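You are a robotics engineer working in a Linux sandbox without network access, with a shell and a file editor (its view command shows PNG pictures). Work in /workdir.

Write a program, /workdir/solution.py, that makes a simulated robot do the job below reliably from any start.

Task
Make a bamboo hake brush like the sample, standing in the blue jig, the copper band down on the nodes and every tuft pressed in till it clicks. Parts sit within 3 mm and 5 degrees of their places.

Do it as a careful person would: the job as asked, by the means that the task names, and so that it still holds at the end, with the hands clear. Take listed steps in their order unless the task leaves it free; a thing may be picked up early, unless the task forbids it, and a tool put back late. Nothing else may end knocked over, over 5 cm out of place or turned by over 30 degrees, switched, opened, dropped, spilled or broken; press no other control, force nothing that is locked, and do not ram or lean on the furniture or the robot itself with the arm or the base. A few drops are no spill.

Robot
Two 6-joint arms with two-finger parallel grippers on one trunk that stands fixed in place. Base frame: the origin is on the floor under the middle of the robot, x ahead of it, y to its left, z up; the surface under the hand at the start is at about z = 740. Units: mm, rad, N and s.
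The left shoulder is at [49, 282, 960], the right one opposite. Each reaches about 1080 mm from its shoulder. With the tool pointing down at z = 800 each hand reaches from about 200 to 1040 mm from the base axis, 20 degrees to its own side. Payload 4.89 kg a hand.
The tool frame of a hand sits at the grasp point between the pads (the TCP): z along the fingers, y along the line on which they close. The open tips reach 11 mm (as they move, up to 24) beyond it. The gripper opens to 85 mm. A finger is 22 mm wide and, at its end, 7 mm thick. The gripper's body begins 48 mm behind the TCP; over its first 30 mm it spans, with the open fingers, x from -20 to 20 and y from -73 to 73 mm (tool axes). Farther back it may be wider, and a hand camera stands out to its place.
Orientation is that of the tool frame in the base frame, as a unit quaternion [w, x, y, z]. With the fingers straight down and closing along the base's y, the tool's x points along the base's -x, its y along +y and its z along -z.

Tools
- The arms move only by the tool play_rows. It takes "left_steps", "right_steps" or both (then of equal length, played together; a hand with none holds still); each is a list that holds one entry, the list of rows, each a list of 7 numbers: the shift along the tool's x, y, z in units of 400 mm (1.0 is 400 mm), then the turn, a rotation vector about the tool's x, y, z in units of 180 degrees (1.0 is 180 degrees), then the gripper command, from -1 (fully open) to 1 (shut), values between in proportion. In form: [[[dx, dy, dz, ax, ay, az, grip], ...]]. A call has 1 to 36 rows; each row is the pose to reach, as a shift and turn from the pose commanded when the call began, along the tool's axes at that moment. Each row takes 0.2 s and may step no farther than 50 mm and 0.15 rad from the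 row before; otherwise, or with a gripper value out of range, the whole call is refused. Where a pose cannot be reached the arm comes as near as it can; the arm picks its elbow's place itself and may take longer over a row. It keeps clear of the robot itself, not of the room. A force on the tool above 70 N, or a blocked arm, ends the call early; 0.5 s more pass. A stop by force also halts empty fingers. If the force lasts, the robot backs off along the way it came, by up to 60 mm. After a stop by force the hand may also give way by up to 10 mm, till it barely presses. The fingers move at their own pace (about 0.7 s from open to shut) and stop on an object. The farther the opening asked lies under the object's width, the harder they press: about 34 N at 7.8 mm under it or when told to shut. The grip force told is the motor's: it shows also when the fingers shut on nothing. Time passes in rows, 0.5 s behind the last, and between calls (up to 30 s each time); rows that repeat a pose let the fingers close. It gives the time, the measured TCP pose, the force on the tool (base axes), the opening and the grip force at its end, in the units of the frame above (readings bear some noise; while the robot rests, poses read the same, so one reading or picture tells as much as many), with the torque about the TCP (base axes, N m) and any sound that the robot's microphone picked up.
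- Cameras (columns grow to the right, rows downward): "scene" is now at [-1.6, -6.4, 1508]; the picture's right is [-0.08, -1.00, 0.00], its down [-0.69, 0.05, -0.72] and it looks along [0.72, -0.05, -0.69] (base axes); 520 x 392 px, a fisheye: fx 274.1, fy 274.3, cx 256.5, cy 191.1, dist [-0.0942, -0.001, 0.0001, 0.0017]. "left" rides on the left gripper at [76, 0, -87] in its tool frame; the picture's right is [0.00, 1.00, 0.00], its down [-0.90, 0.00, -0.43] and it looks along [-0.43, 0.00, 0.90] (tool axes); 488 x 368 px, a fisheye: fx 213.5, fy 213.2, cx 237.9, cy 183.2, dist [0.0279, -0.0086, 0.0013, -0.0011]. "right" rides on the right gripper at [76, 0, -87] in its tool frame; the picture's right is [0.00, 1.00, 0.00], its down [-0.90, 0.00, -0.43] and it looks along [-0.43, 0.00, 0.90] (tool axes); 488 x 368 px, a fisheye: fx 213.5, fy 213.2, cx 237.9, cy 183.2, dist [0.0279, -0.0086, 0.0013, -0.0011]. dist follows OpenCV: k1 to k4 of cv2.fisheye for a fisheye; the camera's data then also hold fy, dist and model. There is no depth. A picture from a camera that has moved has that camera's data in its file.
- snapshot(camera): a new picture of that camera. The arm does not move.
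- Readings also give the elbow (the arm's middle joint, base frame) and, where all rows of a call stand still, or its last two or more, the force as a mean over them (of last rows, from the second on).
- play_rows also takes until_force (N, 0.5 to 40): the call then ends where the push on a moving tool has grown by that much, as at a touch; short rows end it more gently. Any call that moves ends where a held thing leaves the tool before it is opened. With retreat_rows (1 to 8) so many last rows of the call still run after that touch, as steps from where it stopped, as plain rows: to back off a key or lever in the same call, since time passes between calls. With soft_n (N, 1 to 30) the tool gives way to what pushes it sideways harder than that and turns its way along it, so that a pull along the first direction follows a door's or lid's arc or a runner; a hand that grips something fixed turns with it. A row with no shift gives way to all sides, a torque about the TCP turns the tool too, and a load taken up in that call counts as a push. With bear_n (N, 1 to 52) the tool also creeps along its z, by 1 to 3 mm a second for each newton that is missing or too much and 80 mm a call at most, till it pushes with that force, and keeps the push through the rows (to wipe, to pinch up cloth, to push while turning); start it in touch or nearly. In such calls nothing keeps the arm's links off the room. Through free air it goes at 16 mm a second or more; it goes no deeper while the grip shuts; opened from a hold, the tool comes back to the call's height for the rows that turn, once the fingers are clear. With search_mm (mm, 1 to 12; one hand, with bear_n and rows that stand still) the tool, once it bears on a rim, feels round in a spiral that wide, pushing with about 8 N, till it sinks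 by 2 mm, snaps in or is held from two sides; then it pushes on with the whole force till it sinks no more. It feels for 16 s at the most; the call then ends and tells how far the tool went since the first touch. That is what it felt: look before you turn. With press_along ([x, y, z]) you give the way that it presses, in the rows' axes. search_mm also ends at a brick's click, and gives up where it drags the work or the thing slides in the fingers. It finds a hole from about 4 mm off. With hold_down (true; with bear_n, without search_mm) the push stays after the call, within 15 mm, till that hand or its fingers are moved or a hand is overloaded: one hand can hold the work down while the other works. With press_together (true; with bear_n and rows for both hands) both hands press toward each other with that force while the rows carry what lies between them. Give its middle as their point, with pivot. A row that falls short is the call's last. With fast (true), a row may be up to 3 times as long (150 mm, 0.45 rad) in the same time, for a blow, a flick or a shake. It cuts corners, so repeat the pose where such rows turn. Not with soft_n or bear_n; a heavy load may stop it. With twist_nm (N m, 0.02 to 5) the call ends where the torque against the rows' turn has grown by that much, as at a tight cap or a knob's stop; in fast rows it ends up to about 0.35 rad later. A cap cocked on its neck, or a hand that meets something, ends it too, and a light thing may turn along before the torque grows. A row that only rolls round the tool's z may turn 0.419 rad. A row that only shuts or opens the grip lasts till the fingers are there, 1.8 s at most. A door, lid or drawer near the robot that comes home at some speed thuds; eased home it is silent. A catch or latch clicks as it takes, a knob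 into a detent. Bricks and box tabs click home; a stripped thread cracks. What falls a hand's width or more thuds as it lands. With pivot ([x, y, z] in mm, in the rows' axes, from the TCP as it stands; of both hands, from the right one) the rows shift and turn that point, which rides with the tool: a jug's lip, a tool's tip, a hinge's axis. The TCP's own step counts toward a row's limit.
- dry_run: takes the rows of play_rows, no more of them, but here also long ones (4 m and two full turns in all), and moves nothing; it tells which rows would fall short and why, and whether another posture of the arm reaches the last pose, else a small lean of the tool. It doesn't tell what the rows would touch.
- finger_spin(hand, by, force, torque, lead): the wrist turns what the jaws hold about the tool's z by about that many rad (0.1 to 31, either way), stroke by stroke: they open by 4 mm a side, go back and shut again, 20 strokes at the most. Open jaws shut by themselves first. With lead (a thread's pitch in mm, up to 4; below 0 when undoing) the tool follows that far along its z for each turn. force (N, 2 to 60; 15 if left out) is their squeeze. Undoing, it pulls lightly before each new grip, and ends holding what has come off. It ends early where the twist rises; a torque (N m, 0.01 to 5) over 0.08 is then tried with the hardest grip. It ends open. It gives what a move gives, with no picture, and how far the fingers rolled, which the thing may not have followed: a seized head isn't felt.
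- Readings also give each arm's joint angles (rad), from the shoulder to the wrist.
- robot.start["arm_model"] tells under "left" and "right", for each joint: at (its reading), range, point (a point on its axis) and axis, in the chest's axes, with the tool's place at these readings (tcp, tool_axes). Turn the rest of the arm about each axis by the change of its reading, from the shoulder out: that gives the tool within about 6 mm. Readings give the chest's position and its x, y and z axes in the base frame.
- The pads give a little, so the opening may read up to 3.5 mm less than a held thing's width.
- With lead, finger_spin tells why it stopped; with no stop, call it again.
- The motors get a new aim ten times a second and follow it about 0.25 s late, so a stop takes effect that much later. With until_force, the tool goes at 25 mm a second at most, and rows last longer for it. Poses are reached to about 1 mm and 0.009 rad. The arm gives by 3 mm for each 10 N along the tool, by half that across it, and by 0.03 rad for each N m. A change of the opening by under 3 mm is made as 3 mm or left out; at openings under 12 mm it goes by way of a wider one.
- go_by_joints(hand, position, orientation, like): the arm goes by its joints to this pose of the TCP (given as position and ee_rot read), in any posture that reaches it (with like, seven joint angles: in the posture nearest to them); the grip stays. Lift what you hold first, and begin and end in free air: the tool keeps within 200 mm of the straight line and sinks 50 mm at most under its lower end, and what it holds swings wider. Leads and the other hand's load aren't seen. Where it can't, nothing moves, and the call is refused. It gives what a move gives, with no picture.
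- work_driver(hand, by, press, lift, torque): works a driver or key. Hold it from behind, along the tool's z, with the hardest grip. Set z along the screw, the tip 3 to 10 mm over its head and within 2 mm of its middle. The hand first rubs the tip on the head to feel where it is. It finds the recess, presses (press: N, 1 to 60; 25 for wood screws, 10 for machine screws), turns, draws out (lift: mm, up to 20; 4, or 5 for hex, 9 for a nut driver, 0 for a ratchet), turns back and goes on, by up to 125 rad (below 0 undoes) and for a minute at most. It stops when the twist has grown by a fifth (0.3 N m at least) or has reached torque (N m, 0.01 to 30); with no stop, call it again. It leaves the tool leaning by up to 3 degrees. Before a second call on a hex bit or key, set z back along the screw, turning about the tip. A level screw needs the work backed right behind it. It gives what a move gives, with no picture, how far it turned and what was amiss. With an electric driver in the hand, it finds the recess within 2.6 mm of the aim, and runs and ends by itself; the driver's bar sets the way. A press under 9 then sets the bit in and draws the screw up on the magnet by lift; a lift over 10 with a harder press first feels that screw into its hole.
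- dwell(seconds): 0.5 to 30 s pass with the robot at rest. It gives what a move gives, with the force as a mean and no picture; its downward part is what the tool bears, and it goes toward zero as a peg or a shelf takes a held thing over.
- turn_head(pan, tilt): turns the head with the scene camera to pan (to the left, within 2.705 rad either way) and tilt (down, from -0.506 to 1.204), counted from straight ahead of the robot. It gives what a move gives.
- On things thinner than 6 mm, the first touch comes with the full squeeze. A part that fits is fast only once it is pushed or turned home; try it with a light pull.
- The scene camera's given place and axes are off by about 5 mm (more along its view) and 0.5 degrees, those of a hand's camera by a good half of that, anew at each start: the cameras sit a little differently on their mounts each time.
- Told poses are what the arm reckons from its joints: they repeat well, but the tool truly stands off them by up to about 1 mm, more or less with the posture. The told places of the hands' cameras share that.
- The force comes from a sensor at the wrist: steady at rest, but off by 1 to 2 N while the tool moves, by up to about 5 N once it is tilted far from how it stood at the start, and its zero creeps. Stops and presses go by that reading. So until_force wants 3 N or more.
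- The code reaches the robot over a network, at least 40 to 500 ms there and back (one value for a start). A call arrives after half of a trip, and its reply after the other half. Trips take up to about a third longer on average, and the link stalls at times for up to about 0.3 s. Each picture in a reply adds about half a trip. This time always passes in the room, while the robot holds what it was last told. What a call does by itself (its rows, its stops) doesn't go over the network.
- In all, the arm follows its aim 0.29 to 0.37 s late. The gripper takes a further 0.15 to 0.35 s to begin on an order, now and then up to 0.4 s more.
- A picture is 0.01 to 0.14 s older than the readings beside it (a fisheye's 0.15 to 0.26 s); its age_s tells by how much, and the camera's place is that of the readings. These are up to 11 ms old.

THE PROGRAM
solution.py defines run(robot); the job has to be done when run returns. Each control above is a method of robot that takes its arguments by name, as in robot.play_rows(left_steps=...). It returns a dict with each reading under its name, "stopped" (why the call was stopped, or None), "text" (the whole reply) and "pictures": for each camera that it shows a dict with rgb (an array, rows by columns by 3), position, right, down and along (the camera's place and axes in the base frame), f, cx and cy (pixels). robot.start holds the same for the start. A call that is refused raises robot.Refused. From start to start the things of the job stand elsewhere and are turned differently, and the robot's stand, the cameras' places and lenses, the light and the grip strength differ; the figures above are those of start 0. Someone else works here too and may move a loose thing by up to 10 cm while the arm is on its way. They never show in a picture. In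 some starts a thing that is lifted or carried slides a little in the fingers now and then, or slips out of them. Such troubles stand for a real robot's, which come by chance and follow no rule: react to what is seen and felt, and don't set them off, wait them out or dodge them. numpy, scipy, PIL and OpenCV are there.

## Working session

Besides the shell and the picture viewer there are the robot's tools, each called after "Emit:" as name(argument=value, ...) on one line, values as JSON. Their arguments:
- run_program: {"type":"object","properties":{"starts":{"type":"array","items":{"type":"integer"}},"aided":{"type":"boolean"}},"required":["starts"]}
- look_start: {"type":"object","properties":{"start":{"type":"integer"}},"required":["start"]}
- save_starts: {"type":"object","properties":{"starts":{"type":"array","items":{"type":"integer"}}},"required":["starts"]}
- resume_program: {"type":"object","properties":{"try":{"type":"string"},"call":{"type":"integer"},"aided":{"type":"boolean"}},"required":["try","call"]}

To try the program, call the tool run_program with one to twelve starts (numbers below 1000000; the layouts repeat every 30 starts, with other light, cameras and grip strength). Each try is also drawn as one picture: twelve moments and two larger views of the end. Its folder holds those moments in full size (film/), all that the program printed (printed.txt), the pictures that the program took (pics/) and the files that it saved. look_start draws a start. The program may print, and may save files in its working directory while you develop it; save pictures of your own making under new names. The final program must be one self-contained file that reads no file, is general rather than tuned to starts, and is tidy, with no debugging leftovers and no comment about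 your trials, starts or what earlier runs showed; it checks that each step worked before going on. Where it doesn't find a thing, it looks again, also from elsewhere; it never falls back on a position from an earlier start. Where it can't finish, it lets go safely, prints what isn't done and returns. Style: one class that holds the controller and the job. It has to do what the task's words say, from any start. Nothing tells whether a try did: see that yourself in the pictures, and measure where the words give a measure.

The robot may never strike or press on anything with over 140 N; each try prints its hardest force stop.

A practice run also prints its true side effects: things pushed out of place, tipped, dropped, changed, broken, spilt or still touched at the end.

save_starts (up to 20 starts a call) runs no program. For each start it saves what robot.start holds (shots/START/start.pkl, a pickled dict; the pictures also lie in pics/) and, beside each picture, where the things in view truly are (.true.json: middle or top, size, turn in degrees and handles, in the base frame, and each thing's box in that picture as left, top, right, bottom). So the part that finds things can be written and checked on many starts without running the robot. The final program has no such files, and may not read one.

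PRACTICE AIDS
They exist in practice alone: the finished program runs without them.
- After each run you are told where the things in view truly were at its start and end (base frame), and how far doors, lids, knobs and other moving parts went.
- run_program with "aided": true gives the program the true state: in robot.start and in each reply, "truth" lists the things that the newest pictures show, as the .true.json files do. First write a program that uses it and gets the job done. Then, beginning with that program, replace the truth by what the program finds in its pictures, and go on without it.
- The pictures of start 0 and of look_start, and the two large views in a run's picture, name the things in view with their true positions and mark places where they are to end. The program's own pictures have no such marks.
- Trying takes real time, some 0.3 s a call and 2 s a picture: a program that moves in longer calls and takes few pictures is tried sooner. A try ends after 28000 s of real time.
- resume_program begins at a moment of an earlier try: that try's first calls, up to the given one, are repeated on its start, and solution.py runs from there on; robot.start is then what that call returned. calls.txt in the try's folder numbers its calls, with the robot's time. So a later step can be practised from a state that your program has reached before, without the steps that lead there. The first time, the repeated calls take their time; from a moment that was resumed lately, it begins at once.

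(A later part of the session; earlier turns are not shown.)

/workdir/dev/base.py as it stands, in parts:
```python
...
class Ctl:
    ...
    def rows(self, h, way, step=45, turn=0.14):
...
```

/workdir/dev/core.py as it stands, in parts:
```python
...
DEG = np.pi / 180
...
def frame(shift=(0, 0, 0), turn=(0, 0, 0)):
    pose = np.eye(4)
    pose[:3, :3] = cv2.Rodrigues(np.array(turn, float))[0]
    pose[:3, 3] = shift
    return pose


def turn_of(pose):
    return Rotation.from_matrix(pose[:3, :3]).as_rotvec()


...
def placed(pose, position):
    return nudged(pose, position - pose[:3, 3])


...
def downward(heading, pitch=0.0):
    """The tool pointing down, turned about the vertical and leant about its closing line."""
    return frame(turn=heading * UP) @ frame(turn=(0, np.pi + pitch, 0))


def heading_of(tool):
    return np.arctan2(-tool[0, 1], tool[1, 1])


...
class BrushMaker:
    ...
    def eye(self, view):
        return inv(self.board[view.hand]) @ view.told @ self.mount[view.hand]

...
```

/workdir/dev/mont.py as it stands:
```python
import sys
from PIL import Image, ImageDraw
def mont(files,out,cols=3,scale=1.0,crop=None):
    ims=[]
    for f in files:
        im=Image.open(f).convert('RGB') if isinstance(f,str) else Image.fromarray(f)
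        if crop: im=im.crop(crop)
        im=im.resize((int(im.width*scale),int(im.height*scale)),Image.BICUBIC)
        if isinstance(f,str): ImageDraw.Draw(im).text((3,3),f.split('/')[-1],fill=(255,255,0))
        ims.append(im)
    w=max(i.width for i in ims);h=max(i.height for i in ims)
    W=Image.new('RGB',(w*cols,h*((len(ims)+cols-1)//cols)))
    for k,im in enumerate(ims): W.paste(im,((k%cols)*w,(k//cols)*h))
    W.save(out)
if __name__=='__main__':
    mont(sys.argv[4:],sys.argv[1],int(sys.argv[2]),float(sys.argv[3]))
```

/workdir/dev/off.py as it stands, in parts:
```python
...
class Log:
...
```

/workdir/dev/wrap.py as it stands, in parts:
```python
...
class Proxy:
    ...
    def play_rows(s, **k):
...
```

View /workdir/v/a.png

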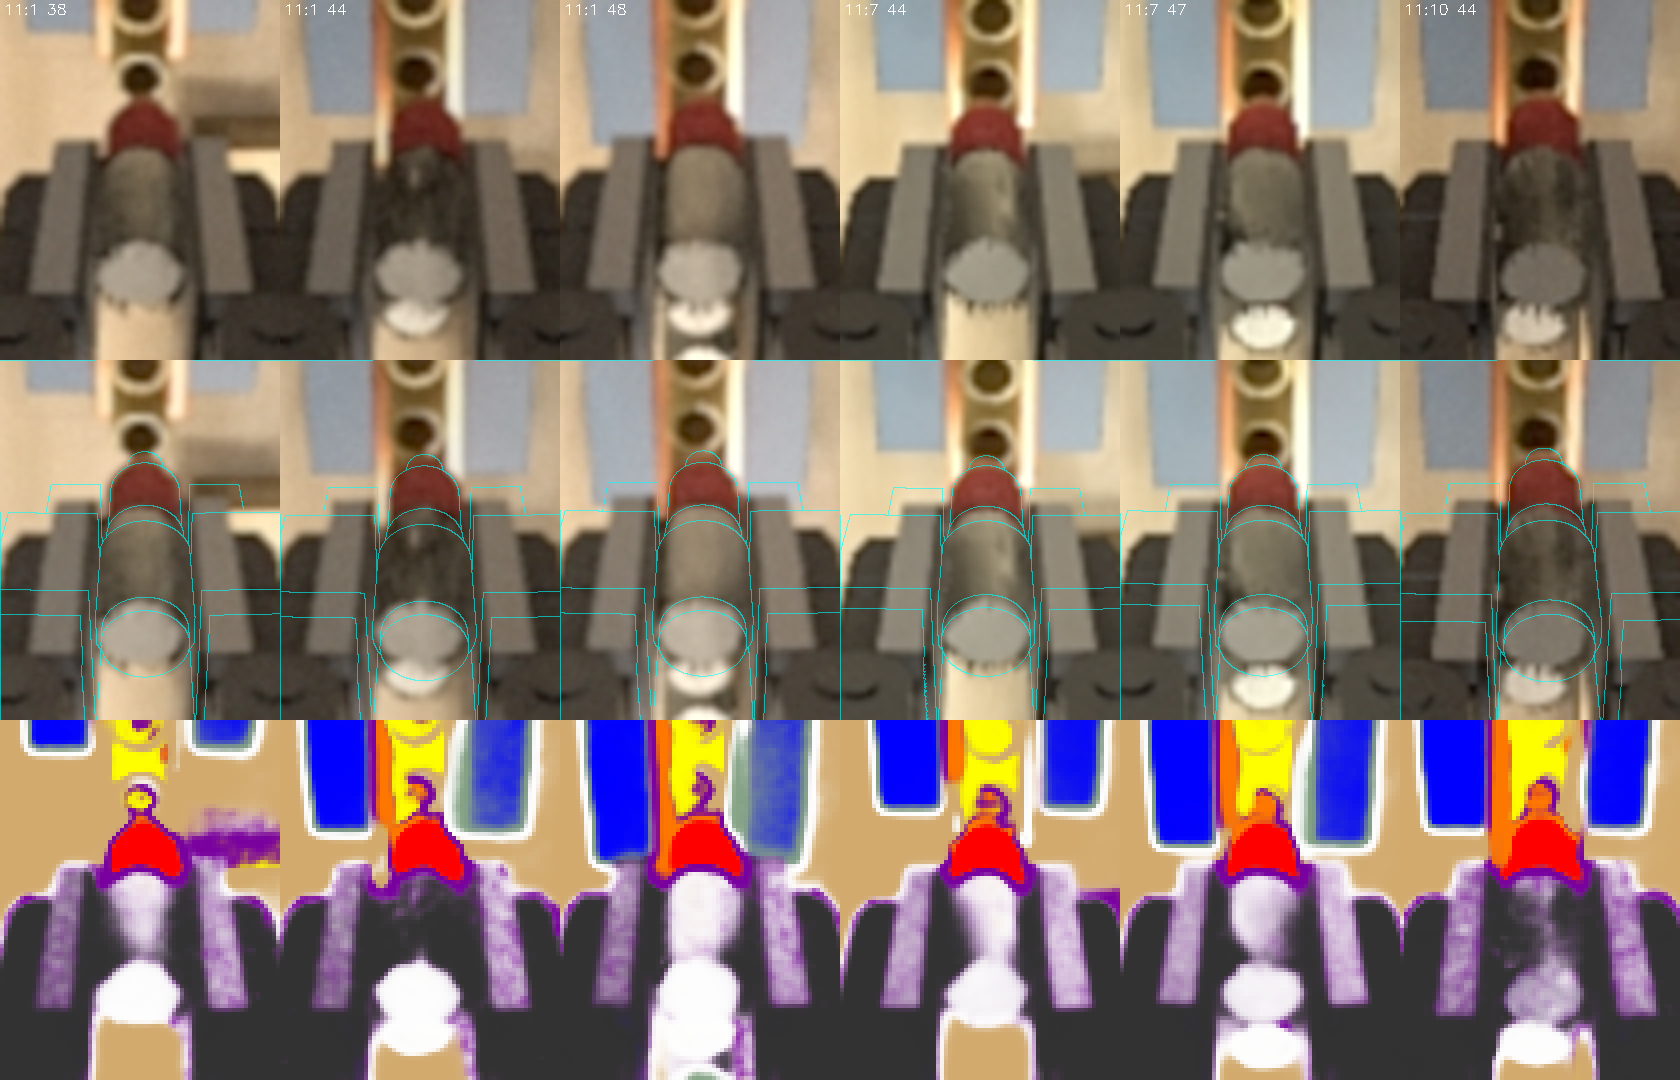

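```bash
cd /workdir; sed -n 17,45p runs/011_start1/printed.txt | cut -c1-220; python3 - <<'E'
import pickle,numpy as np
np.set_printoptions(suppress=True,precision=2,linewidth=200)
d=pickle.load(open('runs/011_start1/log.pkl','rb'))
for n,h,r,k in d['calls']:
    if 'until_force' in k and n<125: print(n,h,k['until_force'],r[h+'_position'],r[h+'_ft_force'],r[h+'_wrist_torque'],r['stopped'])
print([r['text'] for n,h,r,k in d['calls'] if 'until_force' in k][3])
E
```

```text
  78.8 #35   measure [13] moved [-0.03  0.25  0.  ] [158.68  14.58  14.  ] z[0. 0. 1.] y-169.6  | est-true [ 0.6  0.3 -0.7] yaw -170.0 tilt 0
  80.8 #37   measure [13, 14] moved [-0.06 -0.02  0.  ] [158.62  14.56  14.  ] z[0. 0. 1.] y-169.5  | est-true [ 0.6  0.3 -0.7] yaw -170.0 tilt 0
  85.6 #39   picked True w 24.1 22.4  | est-true [ 0.6  0.9 -0.5] yaw -169.0 tilt 0
  90.1 #41   held 15 px [0.5  0.61] shift [ 0.07 -0.21  0.07] turn [-0.    0.02 -0.  ] w 24.1  | est-true [ 0.1  1.3 -1.5] yaw -90.0 tilt 1
  93.5 #42     touch 4 True tool [-0.14  0.6   9.44] F [-0.4  0.1 -0.2]  | est-true [-0.1  1.6 -0.3] yaw -90.0 tilt 1
  95.6 #43     touch 8 True tool [-0.34  1.4   4.64] F [-0.4  2.7  1.5]  | est-true [-0.3  1.5 -1.1] yaw -90.0 tilt 6
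  98.9 #45   let go [-0.23  1.56 32.64] z[-0.  0.  1.] y-90.0  | est-true [-0.3  1.5 -1.1] yaw -90.0 tilt 7 real 171
 102.0 #47   remeasure 16 bar share 0.91 top [ 0.32  1.58 42.  ] moved [0.55 0.02 0.  ]  | est-true [ 0.3  1.5 -5.7] yaw -90.0 tilt 7
 102.0 #47 CHOOSE pipe [-39. 148.  64.] z[0. 0. 1.] y90.0 left head -90 pitch -0 open 28.8 final cpu 0.2
 110.8 #50   measure [17] moved [-1.06 -0.17  0.  ] [-40.06 147.83  64.  ] z[0. 0. 1.] y90.0  | est-true [-0.2 -0.2 -0.1] yaw -90.0 tilt 0
 112.9 #52   measure [17, 18] moved [ 0.07 -0.13  0.  ] [-39.99 147.7   64.  ] z[0. 0. 1.] y90.0  | est-true [-0.2 -0.3 -0.1] yaw -90.0 tilt 0
 118.3 #54   picked True w 12.9 22.6  | est-true [ 0.7 -0.4  0. ] yaw -90.0 tilt 0
 121.4 #56   held 19 px [0.45 1.49] shift [ 0.04 -0.17  0.01] turn [ 0.    0.02 -0.  ] w 12.9  | est-true [-0.4 -0.2  0.5] yaw -90.0 tilt 0
 125.0 #57     touch 4 True tool [ 0.73 -0.69 22.79] F [0.1 0.4 0.5]  | est-true [ 0.2 -0.3 -0.3] yaw -90.0 tilt 0
 126.6 #58     touch 8 True tool [ 0.83 -0.39 22.59] F [-0.8  0.2  1.4]  | est-true [0.2 0.1 0.5] yaw -90.0 tilt 0
 129.1 #59     touch 4 True tool [-0.07  1.71 23.69] F [-0.1  0.1  0.9]  | est-true [ 0.5  0.2 -0.4] yaw -90.0 tilt 0
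 133.3 #60     touch 4 True tool [ 0.03 -1.39 -0.01] F [-0.5  0.7  1.2]  | est-true [ 0.4  0.1 -0.1] yaw -90.0 tilt 0
 136.2 #62   let go [  0.57 -32.95  77.99] z[0.01 0.   1.  ] y90.0  | est-true [ 0.4  0.1 -0.1] yaw -90.0 tilt 0 real 243
 136.2 #62 CHOOSE pipe [-39. 196.  64.] z[0. 0. 1.] y90.0 left head -90 pitch -0 open 28.8 final cpu 0.2
 138.4 #64   measure [20] moved [-1.58  0.48  0.  ] [-40.58 196.48  64.  ] z[0. 0. 1.] y90.0  | est-true [-0.8  0.5 -0.1] yaw -90.0 tilt 0
 140.6 #66   measure [20, 21] moved [ 0.49 -0.66  0.  ] [-40.09 195.82  64.  ] z[0. 0. 1.] y90.0  | est-true [-0.3 -0.2 -0.1] yaw -90.0 tilt 0
 145.9 #68   picked True w 12.9 22.6  | est-true [ 0.4 -0.2 -0.1] yaw -90.0 tilt 0
 149.3 #70   held 22 px [0.37 1.02] shift [ 0.01 -0.14  0.01] turn [0.   0.01 0.  ] w 12.9  | est-true [ 0.2 -0.1 -0.2] yaw -90.0 tilt 0
 152.9 #71     touch 4 True tool [ 0.56 -0.52 22.19] F [-0.1  0.2  0.8]  | est-true [ 0.2 -0.5  0.1] yaw -90.0 tilt 0
 154.6 #72     touch 8 True tool [ 0.66 -0.32 22.19] F [-0.  -0.1  1.3]  | est-true [ 0.3 -0.4  0.1] yaw -90.0 tilt 0
 157.0 #73     touch 4 True tool [-0.53  1.78 24.19] F [-0.3  0.5  0.9]  | est-true [-0.  -0.1  0.1] yaw -90.0 tilt 0
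 161.2 #74     touch 4 True tool [-0.14 -1.72 -0.11] F [0.1 0.4 0.2]  | est-true [ 0.5 -0.7 -0.2] yaw -90.0 tilt 0
 164.1 #76   let go [  0.58 -16.73  77.89] z[0.01 0.   1.  ] y90.0  | est-true [ 0.5 -0.7 -0.2] yaw -90.0 tilt 0 real 304
 164.1 #76 CHOOSE pipe [-39. 244.  64.] z[0. 0. 1.] y90.0 left head -90 pitch -0 open 28.8 final cpu 0.1
12 left 4 [675.3, 30.9, 799.1] [0.0, 0.2, 0.7] [-0.04, 0.03, 0.0] stopped in row 9 (left hand): the force on the tool changed by as much as was asked; the commanded pose now lies on the row's line, as far along as the tool got
28 right 4 [675.2, 30.7, 798.5] [0.1, 0.0, 1.0] [0.0, 0.05, 0.02] stopped in row 9 (right hand): the force on the tool changed by as much as was asked; the commanded pose now lies on the row's line, as far along as the tool got
38 right 5 [809.1, 50.0, 788.9] [-0.2, -0.2, 0.4] [0.02, -0.02, 0.02] None
42 right 4 [649.7, 36.5, 812.4] [-0.4, 0.1, -0.2] [0.02, -0.07, 0.0] stopped in row 11 (right hand): the force on the tool changed by as much as was asked; the commanded pose now lies on the row's line, as far along as the tool got
43 right 8 [649.5, 37.3, 807.6] [-0.4, 2.7, 1.5] [0.03, -0.06, 0.01] stopped in row 6 (right hand): the force on the tool changed by as much as was asked; the commanded pose now lies on the row's line, as far along as the tool got
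53 left 5 [609.9, 182.3, 867.6] [-0.1, 0.6, 0.4] [-0.08, -0.02, 0.0] None
57 left 4 [651.7, 2.4, 904.4] [0.1, 0.4, 0.5] [-0.13, -0.02, -0.01] stopped in row 12 (left hand): the force on the tool changed by as much as was asked; the commanded pose now lies on the row's line, as far along as the tool got
58 left 8 [651.8, 2.7, 904.2] [-0.8, 0.2, 1.4] [-0.11, -0.08, 0.0] stopped in row 4 (left hand): the force on the tool changed by as much as was asked; the commanded pose now lies on the row's line, as far along as the tool got
59 left 4 [650.9, 4.8, 905.3] [-0.1, 0.1, 0.9] [-0.02, -0.05, 0.0] stopped in row 8 (left hand): the force on the tool changed by as much as was asked; the commanded pose now lies on the row's line, as far along as the tool got
60 left 4 [651.0, 1.7, 881.6] [-0.5, 0.7, 1.2] [-0.1, -0.06, 0.01] stopped in row 17 (left hand): the force on the tool changed by as much as was asked; the commanded pose now lies on the row's line, as far along as the tool got
67 left 5 [609.8, 231.0, 867.3] [0.0, 0.7, 0.0] [-0.09, -0.01, 0.02] None
71 left 4 [651.6, 19.8, 903.5] [-0.1, 0.2, 0.8] [-0.12, -0.06, 0.0] stopped in row 12 (left hand): the force on the tool changed by as much as was asked; the commanded pose now lies on the row's line, as far along as the tool got
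72 left 8 [651.7, 20.0, 903.5] [0.0, -0.1, 1.3] [-0.11, -0.02, 0.01] stopped in row 4 (left hand): the force on the tool changed by as much as was asked; the commanded pose now lies on the row's line, as far along as the tool got
73 left 4 [650.5, 22.1, 905.5] [-0.3, 0.5, 0.9] [-0.09, -0.07, 0.01] stopped in row 8 (left hand): the force on the tool changed by as much as was asked; the commanded pose now lies on the row's line, as far along as the tool got
74 left 4 [650.9, 18.6, 881.2] [0.1, 0.4, 0.2] [-0.06, -0.01, 0.01] stopped in row 17 (left hand): the force on the tool changed by as much as was asked; the commanded pose now lies on the row's line, as far along as the tool got
81 left 5 [610.1, 278.4, 867.8] [-0.5, 0.5, 0.3] [-0.08, -0.06, 0.01] None
85 left 4 [650.6, 36.4, 882.0] [-0.2, 0.4, 1.0] [-0.07, -0.05, 0.02] stopped in row 20 (left hand): the force on the tool changed by as much as was asked; the commanded pose now lies on the row's line, as far along as the tool got
92 left 5 [609.6, 326.8, 867.5] [-0.5, 0.2, 0.0] [-0.02, -0.07, 0.01] None
96 left 4 [651.5, 52.8, 903.9] [0.4, -0.1, 0.0] [-0.13, -0.02, 0.0] stopped in row 12 (left hand): the force on the tool changed by as much as was asked; the commanded pose now lies on the row's line, as far along as the tool got
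97 left 8 [651.9, 53.9, 903.0] [-0.1, 0.6, -0.3] [-0.07, -0.03, -0.02] stopped in row 4 (left hand): the force on the tool changed by as much as was asked; the commanded pose now lies on the row's line, as far along as the tool got
98 left 4 [651.1, 54.6, 903.3] [0.0, 0.3, -0.2] [-0.09, -0.02, -0.01] stopped in row 10 (left hand): the force on the tool changed by as much as was asked; the commanded pose now lies on the row's line, as far along as the tool got
99 left 8 [651.0, 54.8, 881.8] [0.3, 0.1, 1.5] [-0.09, -0.04, -0.01] stopped in row 15 (left hand): the force on the tool changed by as much as was asked; the commanded pose now lies on the row's line, as far along as the tool got
106 left 5 [609.5, 374.6, 867.8] [-0.4, 0.0, -0.2] [0.01, -0.05, 0.01] None
110 left 4 [650.8, 69.5, 904.1] [-0.6, 0.4, -0.1] [-0.04, -0.1, -0.01] stopped in row 12 (left hand): the force on the tool changed by as much as was asked; the commanded pose now lies on the row's line, as far along as the tool got
111 left 8 [650.9, 69.8, 881.7] [-0.9, -0.4, 1.7] [-0.06, -0.14, -0.01] stopped in row 15 (left hand): the force on the tool changed by as much as was asked; the commanded pose now lies on the row's line, as far along as the tool got
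120 left 5 [793.5, 183.9, 775.6] [-0.3, 0.2, 0.4] [-0.01, -0.04, 0.0] None
124 left 4 [651.1, 35.4, 865.0] [-0.8, 0.8, 1.0] [-0.1, -0.12, 0.0] stopped in row 24 (left hand): the force on the tool changed by as much as was asked; the commanded pose now lies on the row's line, as far along as the tool got
time: 93.5
left_position: [430.2, 469.6, 1060.1]
left_ee_rot: [-0.002, 0.0, 1.0, 0.0]
left_ft_force: [0.2, 0.4, -0.1]
left_wrist_torque: [-0.05, 0.02, -0.02]
left_grip_width: 85.3
left_grip_force: 0.0
left_joint angles: [-0.499, -0.332, 0.0, 2.054, 1.721, 1.573, -0.499]
left_elbow: [-57.9, 348.0, 1362.0]
right_position: [649.7, 36.5, 812.4]
right_ee_rot: [-0.002, -0.707, 0.708, -0.002]
right_ft_force: [-0.4, 0.1, -0.2]
right_wrist_torque: [0.02, -0.07, 0.0]
right_grip_width: 24.1
right_grip_force: 23.3
right_joint angles: [0.48, 0.785, 0.0, 1.339, 2.122, 1.576, -1.089]
right_elbow: [323.0, -275.0, 1260.2]
right joints allow a turn about the tool's z of: [4.014, -1.92]
chest position: [-0.0, 0.0, 960.1]
chest axes: [[1.0, 0.0, -0.0001], [0.0, 1.0, 0.0], [0.0001, 0.0, 1.0]]
head pan, tilt: [-0.199, 0.838]
stopped in row 11 (right hand): the force on the tool changed by as much as was asked; the commanded pose now lies on the row's line, as far along as the tool got
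```

```bash
cd /workdir; cat > dev/t12.py <<'E'
from off import *
for run in sys.argv[1:]:
    L=Log(run); prev={}; rows=[]
    for n,h,r,k in L.calls:
        T=frame(r[h+'_position'],Rotation.from_quat(np.roll(r[h+'_ee_rot'],-1)).as_rotvec())
        if h in prev and not r['stopped']:
            R=np.array(k[h+'_steps'][0]); last=R[-1]; want=prev[h]@frame(last[:3]*400,last[3:6]*np.pi)
            still=sum(np.allclose(x[:6],last[:6]) for x in R)
            rows.append((n,h[0],norm(last[:3]*400),norm(last[3:6])*180,still,T[:3,3]-want[:3,3],turn_of(T@inv(want))/DEG,'until_force' in k))
        prev[h]=T
    for x in rows[:75]: print(x[0],x[1],'len %.0f turn %.0f still %d'%x[2:5],*x[5:])
E
python3 dev/t12.py 11:7
```

```text
3 l len 65 turn 93 still 3 [ 0.32  0.4  -0.5 ] [-0.25  0.24 -0.42] False
5 l len 118 turn 0 still 3 [-0.09  0.57  0.19] [ 0.17 -0.32  0.41] False
7 l len 108 turn 90 still 3 [ 0.34 -0.35 -0.12] [ 0.19  0.2  -0.18] False
9 l len 108 turn 90 still 3 [0.03 0.15 0.21] [-0.02 -0.36  0.18] False
11 l len 84 turn 0 still 3 [ 0.04 -0.31 -0.61] [-0.17  0.16 -0.08] False
13 l len 292 turn 177 still 4 [ 1.24 -0.83  0.26] [ 0.   -0.16 -0.38] False
15 l len 156 turn 90 still 3 [-0.03 -0.7   0.51] [ 0.05 -0.07  0.34] False
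17 l len 317 turn 0 still 3 [0.46 0.46 1.33] [ 0.23  0.11 -0.38] False
20 r len 118 turn 0 still 3 [-0.02  0.13  0.1 ] [-0. -0.  0.] False
22 r len 107 turn 90 still 3 [-0.29  0.27  0.39] [-0.12  0.27 -0.21] False
24 r len 107 turn 90 still 3 [ 0.18 -0.41 -0.21] [ 0.12 -0.27 -0.11] False
26 r len 84 turn 0 still 3 [-0.07 -0.08 -0.48] [0.24 0.09 0.25] False
28 r len 282 turn 176 still 1 [1.17 0.43 0.75] [0.08 0.1  0.26] False
29 r len 10 turn 7 still 4 [-0.96 -0.22 -0.05] [-0.16 -0.02 -0.06] False
31 r len 155 turn 90 still 3 [ 0.04  0.44 -0.73] [ 0.18 -0.11 -0.21] False
33 r len 187 turn 2 still 3 [-0.21 -0.85  1.11] [-0.23  0.11  0.16] False
35 r len 96 turn 45 still 3 [ 0.11  0.37 -0.11] [-0.07 -0.07 -0.17] False
37 r len 38 turn 1 still 2 [-0.29 -0.58  0.2 ] [ 0.03 -0.   -0.01] True
38 r len 0 turn 0 still 2 [-0.1 -0.   0. ] [0. 0. 0.] False
39 r len 36 turn 97 still 3 [ 0.84  0.79 -0.2 ] [-0.04  0.09  0.1 ] False
42 r len 0 turn 0 still 2 [0. 0. 0.] [ 0. -0. -0.] False
43 r len 0 turn 0 still 2 [0. 0. 0.] [ 0. -0. -0.] False
44 r len 385 turn 63 still 4 [-0.6   0.16 -0.07] [ 0.08  0.21 -0.01] False
45 l len 652 turn 62 still 3 [ 0.36  0.04 -0.  ] [0.1  0.25 0.11] False
47 l len 46 turn 1 still 3 [-0.49  0.62 -0.4 ] [-0.29 -0.49 -0.09] False
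49 l len 26 turn 0 still 2 [ 1.   -0.19  0.6 ] [ 0.   -0.   -0.01] True
50 l len 0 turn 0 still 2 [-0.1  0.   0.1] [-0. -0.  0.] False
51 l len 141 turn 29 still 3 [-0.31 -0.07 -0.18] [ 0.08  0.52 -0.13] False
54 l len 0 turn 0 still 2 [0.  0.1 0. ] [ 0.08 -0.08  0.16] False
55 l len 0 turn 0 still 2 [0. 0. 0.] [ 0.   -0.   -0.16] False
56 l len 81 turn 0 still 4 [-0.02 -0.53 -1.  ] [-0.    0.    0.16] False
58 l len 174 turn 0 still 3 [-0.01 -0.03  1.22] [ 0.24  0.24 -0.16] False
60 l len 76 turn 0 still 3 [-0.2  -0.07 -0.62] [-0.   -0.    0.16] False
62 l len 44 turn 0 still 2 [ 0.19 -0.03 -0.1 ] [ 0.    0.   -0.16] True
63 l len 0 turn 0 still 2 [0. 0. 0.] [-0.  0.  0.] False
64 l len 180 turn 0 still 4 [ 0.52 -0.23  0.96] [-0.  0.  0.] False
67 l len 0 turn 0 still 2 [-0.1  0.  -0.1] [-0.  0.  0.] False
68 l len 0 turn 0 still 2 [0. 0. 0.] [-0.  0.  0.] False
69 l len 162 turn 0 still 3 [-0.81  0.2  -0.29] [-0.  0.  0.] False
71 l len 77 turn 0 still 3 [ 0.24  0.17 -0.32] [-0.  0.  0.] False
73 l len 44 turn 0 still 2 [-0.17 -0.5   0.2 ] [-0.  0.  0.] True
74 l len 0 turn 0 still 2 [0.  0.  0.1] [-0.  0.  0.] False
75 l len 209 turn 0 still 4 [0.37 0.34 0.49] [-0.  0.  0.] False
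78 l len 0 turn 0 still 2 [ 0.   0.  -0.2] [-0.  0.  0.] False
79 l len 0 turn 0 still 2 [0.  0.  0.1] [-0.  0.  0.] False
80 l len 192 turn 0 still 3 [-0.55  0.5  -0.43] [-0.  0.  0.] False
82 l len 75 turn 0 still 3 [ 0.13  0.05 -0.12] [-0.   -0.    0.16] False
84 l len 44 turn 0 still 2 [ 0.1 -0.5  0.4] [ 0.    0.   -0.16] True
85 l len 0 turn 0 still 2 [0. 0. 0.] [-0.  0.  0.] False
86 l len 239 turn 0 still 4 [-0.29 -0.06  0.12] [-0.  0.  0.] False
89 l len 0 turn 0 still 2 [ 0.    0.   -0.25] [-0.  0.  0.] False
90 l len 0 turn 0 still 2 [0. 0. 0.] [-0.  0.  0.] False
91 l len 223 turn 0 still 3 [-0.59  0.4  -0.56] [-0.  0.  0.] False
93 l len 76 turn 0 still 3 [-0.34 -0.31 -0.02] [-0.  0.  0.] False
95 l len 44 turn 0 still 2 [-0.25  0.09  0.7 ] [-0.  0.  0.] True
96 l len 0 turn 0 still 2 [0.1 0.  0.1] [-0.  0.  0.] False
97 l len 269 turn 0 still 4 [0.97 0.04 0.26] [-0.  0.  0.] False
100 l len 1 turn 0 still 2 [-0.1   0.   -0.45] [-0.  0.  0.] False
101 l len 0 turn 0 still 2 [ 0.   0.  -0.1] [-0.  0.  0.] False
102 l len 253 turn 0 still 3 [-0.22  0.6  -0.29] [-0.  0.  0.] False
104 l len 75 turn 0 still 3 [-1.03 -0.33 -0.22] [-0.  0.  0.] False
106 l len 44 turn 0 still 2 [ 0.77 -0.57  0.6 ] [-0.  0.  0.] True
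107 l len 0 turn 0 still 2 [0. 0. 0.] [-0.  0.  0.] False
108 l len 300 turn 0 still 4 [0.51 0.71 0.39] [-0.  0.  0.] False
111 l len 1 turn 0 still 2 [ 0.    0.   -0.55] [-0.  0.  0.] False
112 l len 0 turn 0 still 2 [0. 0. 0.] [-0.  0.  0.] False
113 l len 119 turn 0 still 3 [-0.76  0.16  0.16] [-0.  0.  0.] False
115 l len 616 turn 90 still 3 [-0.97 -0.6  -0.92] [-0.01 -0.03 -0.11] False
116 r len 645 turn 20 still 3 [ 0.18  0.47 -0.29] [-0.16 -0.   -0.13] False
118 r len 24 turn 0 still 3 [-0.24 -0.28  0.41] [-0.   -0.   -0.13] False
120 r len 28 turn 0 still 2 [ 0.26 -0.02  0.2 ] [0.   0.   0.49] True
121 r len 0 turn 0 still 2 [0.  0.  0.1] [0. 0. 0.] False
122 r len 224 turn 70 still 4 [ 0.87  0.33 -0.32] [-0.12 -0.23 -0.26] False
125 r len 0 turn 0 still 2 [0.1 0.  0. ] [ 0.  0. -0.] False
126 r len 0 turn 0 still 2 [0. 0. 0.] [ 0.  0. -0.] False
```

```bash
cd /workdir; cat > dev/t13.py <<'E'
from off import *
for run in sys.argv[1:]:
    L=Log(run); A={}; B={}; out=[]
    for n,h,r,k in L.calls:
        T=frame(r[h+'_position'],Rotation.from_quat(np.roll(r[h+'_ee_rot'],-1)).as_rotvec())
        R=np.array(k[h+'_steps'][0]); last=R[-1]; D=frame(last[:3]*400,last[3:6]*np.pi)
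        if h in A and not r['stopped']:
            A[h]=A[h]@D; b=B[h]@D
            out.append((n,h[0],norm(last[:3]*400),norm(last[3:6])*180,T[:3,3]-A[h][:3,3],T[:3,3]-b[:3,3],turn_of(T@inv(b))/DEG,'until_force' in k))
            B[h]=placed(b,T[:3,3])
        elif h in A:
            A[h]=placed(A[h],T[:3,3]); B[h]=placed(B[h],T[:3,3]); out.append((n,h[0],-1,-1,'stop'))
        else: A[h]=placed(downward(heading_of(T)*0) if 0 else T,T[:3,3]); B[h]=A[h]
    for x in out[:110]: print(x[0],x[1],'len %.0f turn %.0f'%x[2:4],*x[4:])
E
python3 dev/t13.py 11:7
```

```text
3 l len 65 turn 93 [ 0.32  0.4  -0.5 ] [ 0.32  0.4  -0.5 ] [-0.25  0.24 -0.42] False
5 l len 118 turn 0 [-0.26  0.46 -0.3 ] [-0.58  0.06  0.2 ] [-0.08 -0.08 -0.01] False
7 l len 108 turn 90 [ 0.08  0.1  -0.2 ] [ 0.33 -0.36  0.1 ] [ 0.11  0.12 -0.19] False
9 l len 108 turn 90 [-0.17  0.49  0.  ] [-0.24  0.39  0.2 ] [ 0.09 -0.24 -0.01] False
11 l len 84 turn 0 [-0.01  0.21 -0.4 ] [ 0.16 -0.28 -0.4 ] [-0.08 -0.08 -0.09] False
12 l len -1 turn -1 stop
13 l len 292 turn 177 [ 0.94 -0.31 -0.4 ] [ 0.94 -0.31 -0.4 ] [-0.16 -0.16 -0.31] False
15 l len 156 turn 90 [ 1.03 -0.18 -0.4 ] [0.09 0.13 0.  ] [-0.11 -0.23  0.04] False
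17 l len 317 turn 0 [ 0.98  0.31 -0.4 ] [-0.05  0.49  0.  ] [ 0.11 -0.11 -0.34] False
20 r len 118 turn 0 [-0.02  0.13  0.1 ] [-0.02  0.13  0.1 ] [-0. -0.  0.] False
22 r len 107 turn 90 [-0.31  0.41  0.49] [-0.29  0.27  0.39] [-0.12  0.27 -0.21] False
24 r len 107 turn 90 [0.14 0.3  0.51] [ 0.45 -0.11  0.02] [ 0.    0.   -0.32] False
26 r len 84 turn 0 [-0.35  0.05  0.03] [-0.5  -0.25 -0.48] [ 0.24  0.09 -0.08] False
27 r len -1 turn -1 stop
28 r len 282 turn 176 [ 1.11 -0.32 -0.28] [ 1.11 -0.32 -0.28] [0.32 0.18 0.18] False
29 r len 10 turn 7 [ 0.18 -0.54 -0.39] [-0.92 -0.23 -0.1 ] [0.16 0.16 0.11] False
31 r len 155 turn 90 [ 0.27 -0.4  -0.75] [ 0.08  0.15 -0.37] [ 0.34  0.05 -0.1 ] False
33 r len 187 turn 2 [-0.22 -0.42 -0.21] [-0.49 -0.02  0.55] [0.11 0.16 0.06] False
35 r len 96 turn 45 [-0.09 -0.17 -0.04] [0.13 0.25 0.17] [ 0.04  0.09 -0.1 ] False
37 r len 38 turn 1 [-0.44 -0.72  0.16] [-0.35 -0.55  0.2 ] [ 0.07  0.09 -0.12] True
38 r len 0 turn 0 [-0.54 -0.72  0.16] [-0.1 -0.   0. ] [ 0.07  0.09 -0.12] False
39 r len 36 turn 97 [ 0.38  0.01 -0.03] [ 0.92  0.73 -0.19] [ 0.03  0.18 -0.02] False
41 r len -1 turn -1 stop
42 r len 0 turn 0 [0. 0. 0.] [0. 0. 0.] [ 0.03  0.18 -0.02] False
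43 r len 0 turn 0 [0. 0. 0.] [0. 0. 0.] [ 0.03  0.18 -0.02] False
44 r len 385 turn 63 [0.18 0.11 0.52] [0.18 0.11 0.52] [ 0.11  0.39 -0.02] False
45 l len 652 turn 62 [-0.59 -1.89 -0.3 ] [-1.57 -2.2   0.1 ] [ 0.22  0.14 -0.23] False
47 l len 46 turn 1 [-0.93 -1.17 -0.5 ] [-0.33  0.72 -0.2 ] [-0.08 -0.35 -0.33] False
49 l len 26 turn 0 [ 0.23 -1.39  0.1 ] [ 1.15 -0.22  0.6 ] [-0.08 -0.35 -0.34] True
50 l len 0 turn 0 [ 0.13 -1.39  0.2 ] [-0.1  0.   0.1] [-0.08 -0.35 -0.34] False
51 l len 141 turn 29 [-0.84 -0.75 -0.59] [-0.97  0.65 -0.79] [-0.    0.16 -0.47] False
53 l len -1 turn -1 stop
54 l len 0 turn 0 [0.  0.1 0. ] [0.  0.1 0. ] [ 0.   -0.32 -0.31] False
55 l len 0 turn 0 [0.  0.1 0. ] [0. 0. 0.] [ 0.   -0.32 -0.47] False
56 l len 81 turn 0 [-0.81 -0.43 -1.  ] [-0.81 -0.53 -1.  ] [ 0.   -0.32 -0.31] False
58 l len 174 turn 0 [-0.49 -0.25  0.  ] [0.31 0.18 1.  ] [ 0.24 -0.08 -0.47] False
60 l len 76 turn 0 [-0.06 -0.3  -0.3 ] [ 0.43 -0.04 -0.3 ] [ 0.24 -0.08 -0.31] False
62 l len 44 turn 0 [ 0.18 -0.14 -0.4 ] [ 0.25  0.16 -0.1 ] [ 0.24 -0.08 -0.47] True
63 l len 0 turn 0 [ 0.18 -0.14 -0.4 ] [0. 0. 0.] [ 0.24 -0.08 -0.47] False
64 l len 180 turn 0 [-0.74 -0.91 -0.1 ] [-0.92 -0.77  0.3 ] [ 0.24 -0.08 -0.47] False
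66 l len -1 turn -1 stop
67 l len 0 turn 0 [-0.1 -0.  -0.1] [-0.1 -0.  -0.1] [ 0.24 -0.08 -0.47] False
68 l len 0 turn 0 [-0.1 -0.  -0.1] [0. 0. 0.] [ 0.24 -0.08 -0.47] False
69 l len 162 turn 0 [0.28 0.38 0.2 ] [0.38 0.38 0.3 ] [ 0.24 -0.08 -0.47] False
71 l len 77 turn 0 [1.15 0.57 0.2 ] [0.87 0.19 0.  ] [ 0.24 -0.08 -0.47] False
73 l len 44 turn 0 [1.04 0.26 0.4 ] [-0.11 -0.31  0.2 ] [ 0.24 -0.08 -0.47] True
74 l len 0 turn 0 [1.04 0.26 0.5 ] [0.  0.  0.1] [ 0.24 -0.08 -0.47] False
75 l len 209 turn 0 [-0.29  0.06  0.2 ] [-1.33 -0.2  -0.3 ] [ 0.24 -0.08 -0.47] False
77 l len -1 turn -1 stop
78 l len 0 turn 0 [ 0.   0.  -0.2] [ 0.   0.  -0.2] [ 0.24 -0.08 -0.47] False
79 l len 0 turn 0 [ 0.   0.  -0.1] [0.  0.  0.1] [ 0.24 -0.08 -0.47] False
80 l len 192 turn 0 [0.91 0.68 0.2 ] [0.91 0.68 0.3 ] [ 0.24 -0.08 -0.47] False
82 l len 75 turn 0 [1.66 0.75 0.4 ] [0.75 0.07 0.2 ] [ 0.24 -0.08 -0.31] False
84 l len 44 turn 0 [1.82 0.44 0.8 ] [ 0.16 -0.31  0.4 ] [ 0.24 -0.08 -0.47] True
85 l len 0 turn 0 [1.82 0.44 0.8 ] [0. 0. 0.] [ 0.24 -0.08 -0.47] False
86 l len 239 turn 0 [-0.41 -0.16 -0.  ] [-2.23 -0.6  -0.8 ] [ 0.24 -0.08 -0.47] False
88 l len -1 turn -1 stop
89 l len 0 turn 0 [ 0.    0.   -0.25] [ 0.    0.   -0.25] [ 0.24 -0.08 -0.47] False
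90 l len 0 turn 0 [ 0.    0.   -0.25] [0. 0. 0.] [ 0.24 -0.08 -0.47] False
91 l len 223 turn 0 [1.13 0.59 0.05] [1.13 0.59 0.3 ] [ 0.24 -0.08 -0.47] False
93 l len 76 turn 0 [1.41 0.29 0.35] [ 0.28 -0.3   0.3 ] [ 0.24 -0.08 -0.47] False
95 l len 44 turn 0 [1.23 0.57 1.05] [-0.19  0.28  0.7 ] [ 0.24 -0.08 -0.47] True
96 l len 0 turn 0 [1.33 0.57 1.15] [0.1 0.  0.1] [ 0.24 -0.08 -0.47] False
97 l len 269 turn 0 [0.09 0.08 0.35] [-1.24 -0.49 -0.8 ] [ 0.24 -0.08 -0.47] False
99 l len -1 turn -1 stop
100 l len 1 turn 0 [-0.1   0.   -0.45] [-0.1   0.   -0.45] [ 0.24 -0.08 -0.47] False
101 l len 0 turn 0 [-0.1   0.   -0.55] [ 0.   0.  -0.1] [ 0.24 -0.08 -0.47] False
102 l len 253 turn 0 [1.65 0.79 0.15] [1.75 0.79 0.7 ] [ 0.24 -0.08 -0.47] False
104 l len 75 turn 0 [1.24 0.48 0.25] [-0.41 -0.31  0.1 ] [ 0.24 -0.08 -0.47] False
106 l len 44 turn 0 [2.08 0.08 0.85] [ 0.84 -0.39  0.6 ] [ 0.24 -0.08 -0.47] True
107 l len 0 turn 0 [2.08 0.08 0.85] [0. 0. 0.] [ 0.24 -0.08 -0.47] False
108 l len 300 turn 0 [0.13 0.26 0.05] [-1.95  0.18 -0.8 ] [ 0.24 -0.08 -0.47] False
110 l len -1 turn -1 stop
111 l len 1 turn 0 [ 0.    0.   -0.55] [ 0.    0.   -0.55] [ 0.24 -0.08 -0.47] False
112 l len 0 turn 0 [ 0.    0.   -0.55] [0. 0. 0.] [ 0.24 -0.08 -0.47] False
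113 l len 119 turn 0 [-1.72 -0.04 -0.85] [-1.72 -0.04 -0.3 ] [ 0.24 -0.08 -0.47] False
115 l len 616 turn 90 [ 1.3   1.4  -0.05] [3.02 1.44 0.8 ] [ 0.23 -0.11 -0.57] False
116 r len 645 turn 20 [-1.21  0.89 -2.07] [-1.39  0.78 -2.6 ] [-0.04  0.39 -0.16] False
118 r len 24 turn 0 [-1.5   0.67 -1.51] [-0.29 -0.22  0.56] [-0.04  0.39 -0.28] False
120 r len 28 turn 0 [-1.42  0.63 -1.31] [ 0.08 -0.04  0.2 ] [-0.05  0.39  0.21] True
121 r len 0 turn 0 [-1.42  0.63 -1.21] [0.  0.  0.1] [-0.05  0.39  0.21] False
122 r len 224 turn 70 [ 0.01  0.69 -0.93] [1.44 0.06 0.29] [-0.17  0.16 -0.05] False
124 r len -1 turn -1 stop
125 r len 0 turn 0 [0.1 0.  0. ] [0.1 0.  0. ] [-0.17  0.16 -0.05] False
126 r len 0 turn 0 [0.1 0.  0. ] [0. 0. 0.] [-0.17  0.16 -0.05] False
127 r len 85 turn 0 [-0.36 -0.21 -0.38] [-0.46 -0.21 -0.38] [-0.17  0.16 -0.05] False
129 r len 76 turn 0 [-0.99  0.21 -0.08] [-0.63  0.43  0.3 ] [-0.17  0.16 -0.05] False
131 r len 38 turn 0 [-0.69 -0.17  0.12] [ 0.3  -0.38  0.2 ] [-0.17  0.16 -0.05] True
132 r len 0 turn 0 [-0.79 -0.17  0.12] [-0.1  0.   0. ] [-0.17  0.16 -0.05] False
133 r len 237 turn 0 [-0.24  0.05  0.1 ] [ 0.55  0.21 -0.02] [-0.09  0.4  -0.05] False
135 r len -1 turn -1 stop
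136 r len -1 turn -1 stop
137 r len 0 turn 0 [-0.3 -0.1 -0.1] [-0.3 -0.1 -0.1] [-0.17  0.16 -0.13] False
138 r len 0 turn 0 [-0.2 -0.1 -1.1] [ 0.1  0.  -1. ] [-0.09  0.24 -0.13] False
139 r len 177 turn 0 [-0.93  0.58 -1.17] [-0.73  0.68 -0.07] [-0.17  0.16 -0.13] False
141 r len 77 turn 0 [-1.39  0.62 -0.97] [-0.46  0.04  0.21] [-0.    0.16 -0.13] False
143 r len 38 turn 0 [-1.43  1.01 -0.87] [-0.04  0.39  0.1 ] [-0.17  0.16 -0.13] True
144 r len 0 turn 0 [-1.43  1.01 -0.77] [0.  0.  0.1] [-0.17  0.16 -0.13] False
145 r len 261 turn 0 [-0.32  0.25 -1.2 ] [ 1.11 -0.76 -0.43] [-0.09  0.24 -0.13] False
147 r len -1 turn -1 stop
148 r len -1 turn -1 stop
149 r len 0 turn 0 [ 0.2  0.  -0.2] [ 0.2  0.  -0.2] [-0.25  0.24 -0.13] False
150 r len 0 turn 0 [ 0.2 -0.3 -1.1] [ 0.  -0.3 -0.9] [ 0.08  0.24 -0.05] False
151 r len 295 turn 0 [-0.82 -0.05 -0.24] [-1.03  0.25  0.86] [ 0.16  0.16 -0.05] False
153 r len 76 turn 0 [-0.61  0.02 -0.34] [ 0.21  0.07 -0.09] [ 0.16  0.16 -0.05] False
155 r len 38 turn 0 [-0.56 -0.02 -0.54] [ 0.06 -0.04 -0.2 ] [ 0.16  0.16 -0.05] True
156 r len 0 turn 0 [-0.56 -0.02 -0.54] [0. 0. 0.] [ 0.16  0.16 -0.05] False
157 r len 369 turn 0 [-0.34 -0.58 -1.3 ] [ 0.22 -0.56 -0.76] [ 0.08  0.24 -0.05] False
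159 r len 4 turn 12 [ 0.11 -0.7  -0.77] [ 0.45 -0.12  0.53] [ 0.    0.47 -0.02] False
161 r len 5 turn 13 [ 0.09 -0.44 -0.72] [-0.03  0.26  0.05] [ 0.12  0.24 -0.05] False
```

```bash
cd /workdir; cat > solution.py <<'E'
import numpy as np
def run(robot):
    np.set_printoptions(suppress=True,precision=2)
    C=np.array(robot.start['left_position'],float)
    def go(*pts,still=2,touch=None):
        nonlocal C
        rows=[]; p=C.copy()
        for q,step in pts:
            q=np.array(q,float); n=int(np.linalg.norm(q-p)/step)+1
            rows+=[p+(q-p)*(i+1)/n for i in range(n)]; p=q
        rows+=[p]*still
        R=[[-(r-C)[0]/400,(r-C)[1]/400,-(r-C)[2]/400,0,0,0,-1] for r in rows]
        r=robot.play_rows(left_steps=[R],**({'until_force':touch} if touch else {})); d=p-C; C=p
        print('move',d,'err',np.array(r['left_position'])-C,r['left_ee_rot'],flush=True)
    H=np.array([650,0,1000.])
    go((H,45))
    for k in range(3):
        go((H+(100,100,0),45)); go((H,45))
    for k in range(2):
        go((H+(-100,-100,0),45)); go((H,45))
    print('down')
    for k in range(5): go((C+(0,0,-4),5),still=1)
    for ax in (0,1):
        print('axis',ax)
        for s in (1,1,1,1,-1,-1,-1,-1,-1,-1,1,1): go((C+0.5*s*np.eye(3)[ax],5),still=1)
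        for s in (2,-2,2,-2): go((C+s*np.eye(3)[ax],5),still=1)
    print('updown')
    for k in range(4):
        go((C+(0,0,20),5),still=1); go((C+(0,0,-20),5),still=1,touch=5)
    print('touchdown')
    for k in range(6): go((C+(0,0,-3),1.6),still=0,touch=5)
    print('still')
    for k in range(3): go(still=3)
E
```

```text
(no output)
```

Emit:
run_program(starts=[3], aided=true)

```text
start 3: the program ran to its end; ended at 115 s after 65 calls; force stops 0; side effects: none; picture: runs/012_start3/film.png
truly, at the start (base frame, mm): walnut butt bar middle [857.0, -31.0, 763.0], turned 88.0 degrees; bamboo pipe middle [660.0, 325.0, 813.0], turned -90.0 degrees; bamboo pipe middle [660.0, 277.0, 813.0], turned -90.0 degrees; bamboo pipe middle [660.0, 229.0, 813.0], turned -90.0 degrees; bamboo pipe middle [660.0, 181.0, 813.0], turned -90.0 degrees; bamboo pipe middle [660.0, 133.0, 813.0], turned -90.0 degrees; copper band middle [777.0, -140.0, 756.0], turned -156.0 degrees; goat hair tuft middle [646.0, -451.0, 773.0], turned 41.0 degrees; goat hair tuft middle [622.0, -345.0, 773.0], turned -63.0 degrees; goat hair tuft middle [660.0, -259.0, 780.0], turned -90.0 degrees; goat hair tuft middle [635.0, -398.0, 773.0], turned 149.0 degrees; goat hair tuft middle [615.0, -96.0, 773.0], turned -81.0 degrees; bamboo sample brush middle [820.0, -320.0, 835.0], turned -90.0 degrees; iron brush jig middle [700.0, -15.0, 762.0], turned -90.0 degrees; brush parts board middle [700.0, -15.0, 758.0], turned -90.0 degrees
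truly, at the end (base frame, mm): walnut butt bar middle [857.0, -31.0, 763.0], turned 88.0 degrees; bamboo pipe middle [660.0, 325.0, 813.0], turned -90.0 degrees; bamboo pipe middle [660.0, 277.0, 813.0], turned -90.0 degrees; bamboo pipe middle [660.0, 229.0, 813.0], turned -90.0 degrees; bamboo pipe middle [660.0, 181.0, 813.0], turned -90.0 degrees; bamboo pipe middle [660.0, 133.0, 813.0], turned -90.0 degrees; copper band middle [777.0, -140.0, 756.0], turned -156.0 degrees; goat hair tuft middle [646.0, -451.0, 773.0], turned 41.0 degrees; goat hair tuft middle [622.0, -345.0, 773.0], turned -63.0 degrees; goat hair tuft middle [660.0, -259.0, 780.0], turned -90.0 degrees; goat hair tuft middle [635.0, -398.0, 773.0], turned 149.0 degrees; goat hair tuft middle [615.0, -96.0, 773.0], turned -81.0 degrees; iron brush jig middle [700.0, -15.0, 762.0], turned -90.0 degrees; brush parts board middle [700.0, -15.0, 758.0], turned -90.0 degrees; bamboo sample brush middle [820.0, -320.0, 835.0], turned -90.0 degrees
.   0.2 -0.3] [0.0, -0.001, 1.0, 0.0]
move [0.5 0.  0. ] err [ 0.7 -0.1 -0.2] [0.0, -0.001, 1.0, 0.0]
move [2. 0. 0.] err [ 0.2  0.5 -0.1] [0.0, -0.001, 1.0, 0.0]
move [-2.  0.  0.] err [ 0.8 -0.3 -0.3] [0.0, -0.001, 1.0, 0.0]
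move [2. 0. 0.] err [0.3 0.4 0.1] [0.0, -0.001, 1.0, 0.0]
move [-2.  0.  0.] err [ 0.5 -0.3 -0.2] [0.0, -0.001, 1.0, 0.0]
axis 1
move [0.  0.5 0. ] err [ 0.5 -0.8 -0.1] [0.0, -0.001, 1.0, 0.0]
move [0.  0.5 0. ] err [-0.1 -0.2 -0.1] [0.0, -0.001, 1.0, 0.0]
move [0.  0.5 0. ] err [-0.1 -0.7 -0.1] [0.0, -0.001, 1.0, 0.0]
move [0.  0.5 0. ] err [ 0.6 -0.3 -0.1] [0.0, -0.001, 1.0, 0.0]
move [ 0.  -0.5  0. ] err [ 0.6  0.2 -0.1] [0.0, -0.001, 1.0, 0.0]
move [ 0.  -0.5  0. ] err [ 0.2 -0.2 -0.2] [0.0, -0.001, 1.0, 0.0]
move [ 0.  -0.5  0. ] err [ 0.2  0.3 -0.1] [0.0, -0.001, 1.0, 0.0]
move [ 0.  -0.5  0. ] err [ 0.4 -0.4 -0.4] [0.0, -0.001, 1.0, 0.0]
move [ 0.  -0.5  0. ] err [ 0.4  0.1 -0.4] [0.0, -0.001, 1.0, 0.0]
move [ 0.  -0.5  0. ] err [ 0.4 -0.4  0. ] [0.0, -0.001, 1.0, 0.0]
move [0.  0.5 0. ] err [0.7 0.4 0.1] [0.0, -0.001, 1.0, 0.0]
move [0.  0.5 0. ] err [ 0.6 -0.2  0.1] [0.0, -0.001, 1.0, 0.0]
move [0. 2. 0.] err [0.3 0.  0.1] [0.0, -0.001, 1.0, 0.0]
move [ 0. -2.  0.] err [ 0.8 -0.5 -0.1] [0.0, -0.001, 1.0, 0.0]
move [0. 2. 0.] err [ 0.5 -0.1  0. ] [0.0, -0.001, 1.0, 0.0]
move [ 0. -2.  0.] err [ 0.7 -0.7 -0.1] [0.0, -0.001, 1.0, 0.0]
updown
move [ 0.  0. 20.] err [ 0.5 -0.3 -0.1] [0.0, -0.001, 1.0, 0.0]
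move [  0.   0. -20.] err [ 0.4 -0.5  0. ] [0.0, -0.001, 1.0, 0.0]
move [ 0.  0. 20.] err [ 0.3 -0.3 -0.5] [0.0, -0.001, 1.0, 0.0]
move [  0.   0. -20.] err [ 0.3 -0.5 -0.4] [0.0, -0.001, 1.0, 0.0]
move [ 0.  0. 20.] err [ 0.  -0.4  0.1] [0.0, -0.001, 1.0, 0.0]
move [  0.   0. -20.] err [ 0.4 -0.3 -0.1] [0.0, -0.001, 1.0, 0.0]
move [ 0.  0. 20.] err [ 0.2 -0.1 -0.5] [0.0, -0.001, 1.0, 0.0]
move [  0.   0. -20.] err [ 0.  -0.1  0.1] [0.0, -0.001, 1.0, 0.0]
touchdown
move [ 0.  0. -3.] err [ 0.1 -0.4 -0.3] [0.0, -0.001, 1.0, 0.0]
move [ 0.  0. -3.] err [ 0.2 -0.1 -0.3] [0.0, -0.001, 1.0, 0.0]
move [ 0.  0. -3.] err [ 0.2 -0.1 -0.6] [0.0, -0.001, 1.0, 0.0]
move [ 0.  0. -3.] err [ 0.3  0.  -0.1] [0.0, -0.001, 1.0, 0.0]
move [ 0.  0. -3.] err [ 0.3 -0.2  0.2] [0.0, -0.001, 1.0, 0.0]
move [ 0.  0. -3.] err [ 0.2 -0.2 -0.4] [0.0, -0.001, 1.0, 0.0]
still
move [0. 0. 0.] err [ 0.2 -0.3 -0.3] [0.0, -0.001, 1.0, 0.0]
move [0. 0. 0.] err [ 0.2 -0.3 -0.3] [0.0, -0.001, 1.0, 0.0]
move [0. 0. 0.] err [ 0.2 -0.3 -0.3] [0.0, -0.001, 1.0, 0.0]
```

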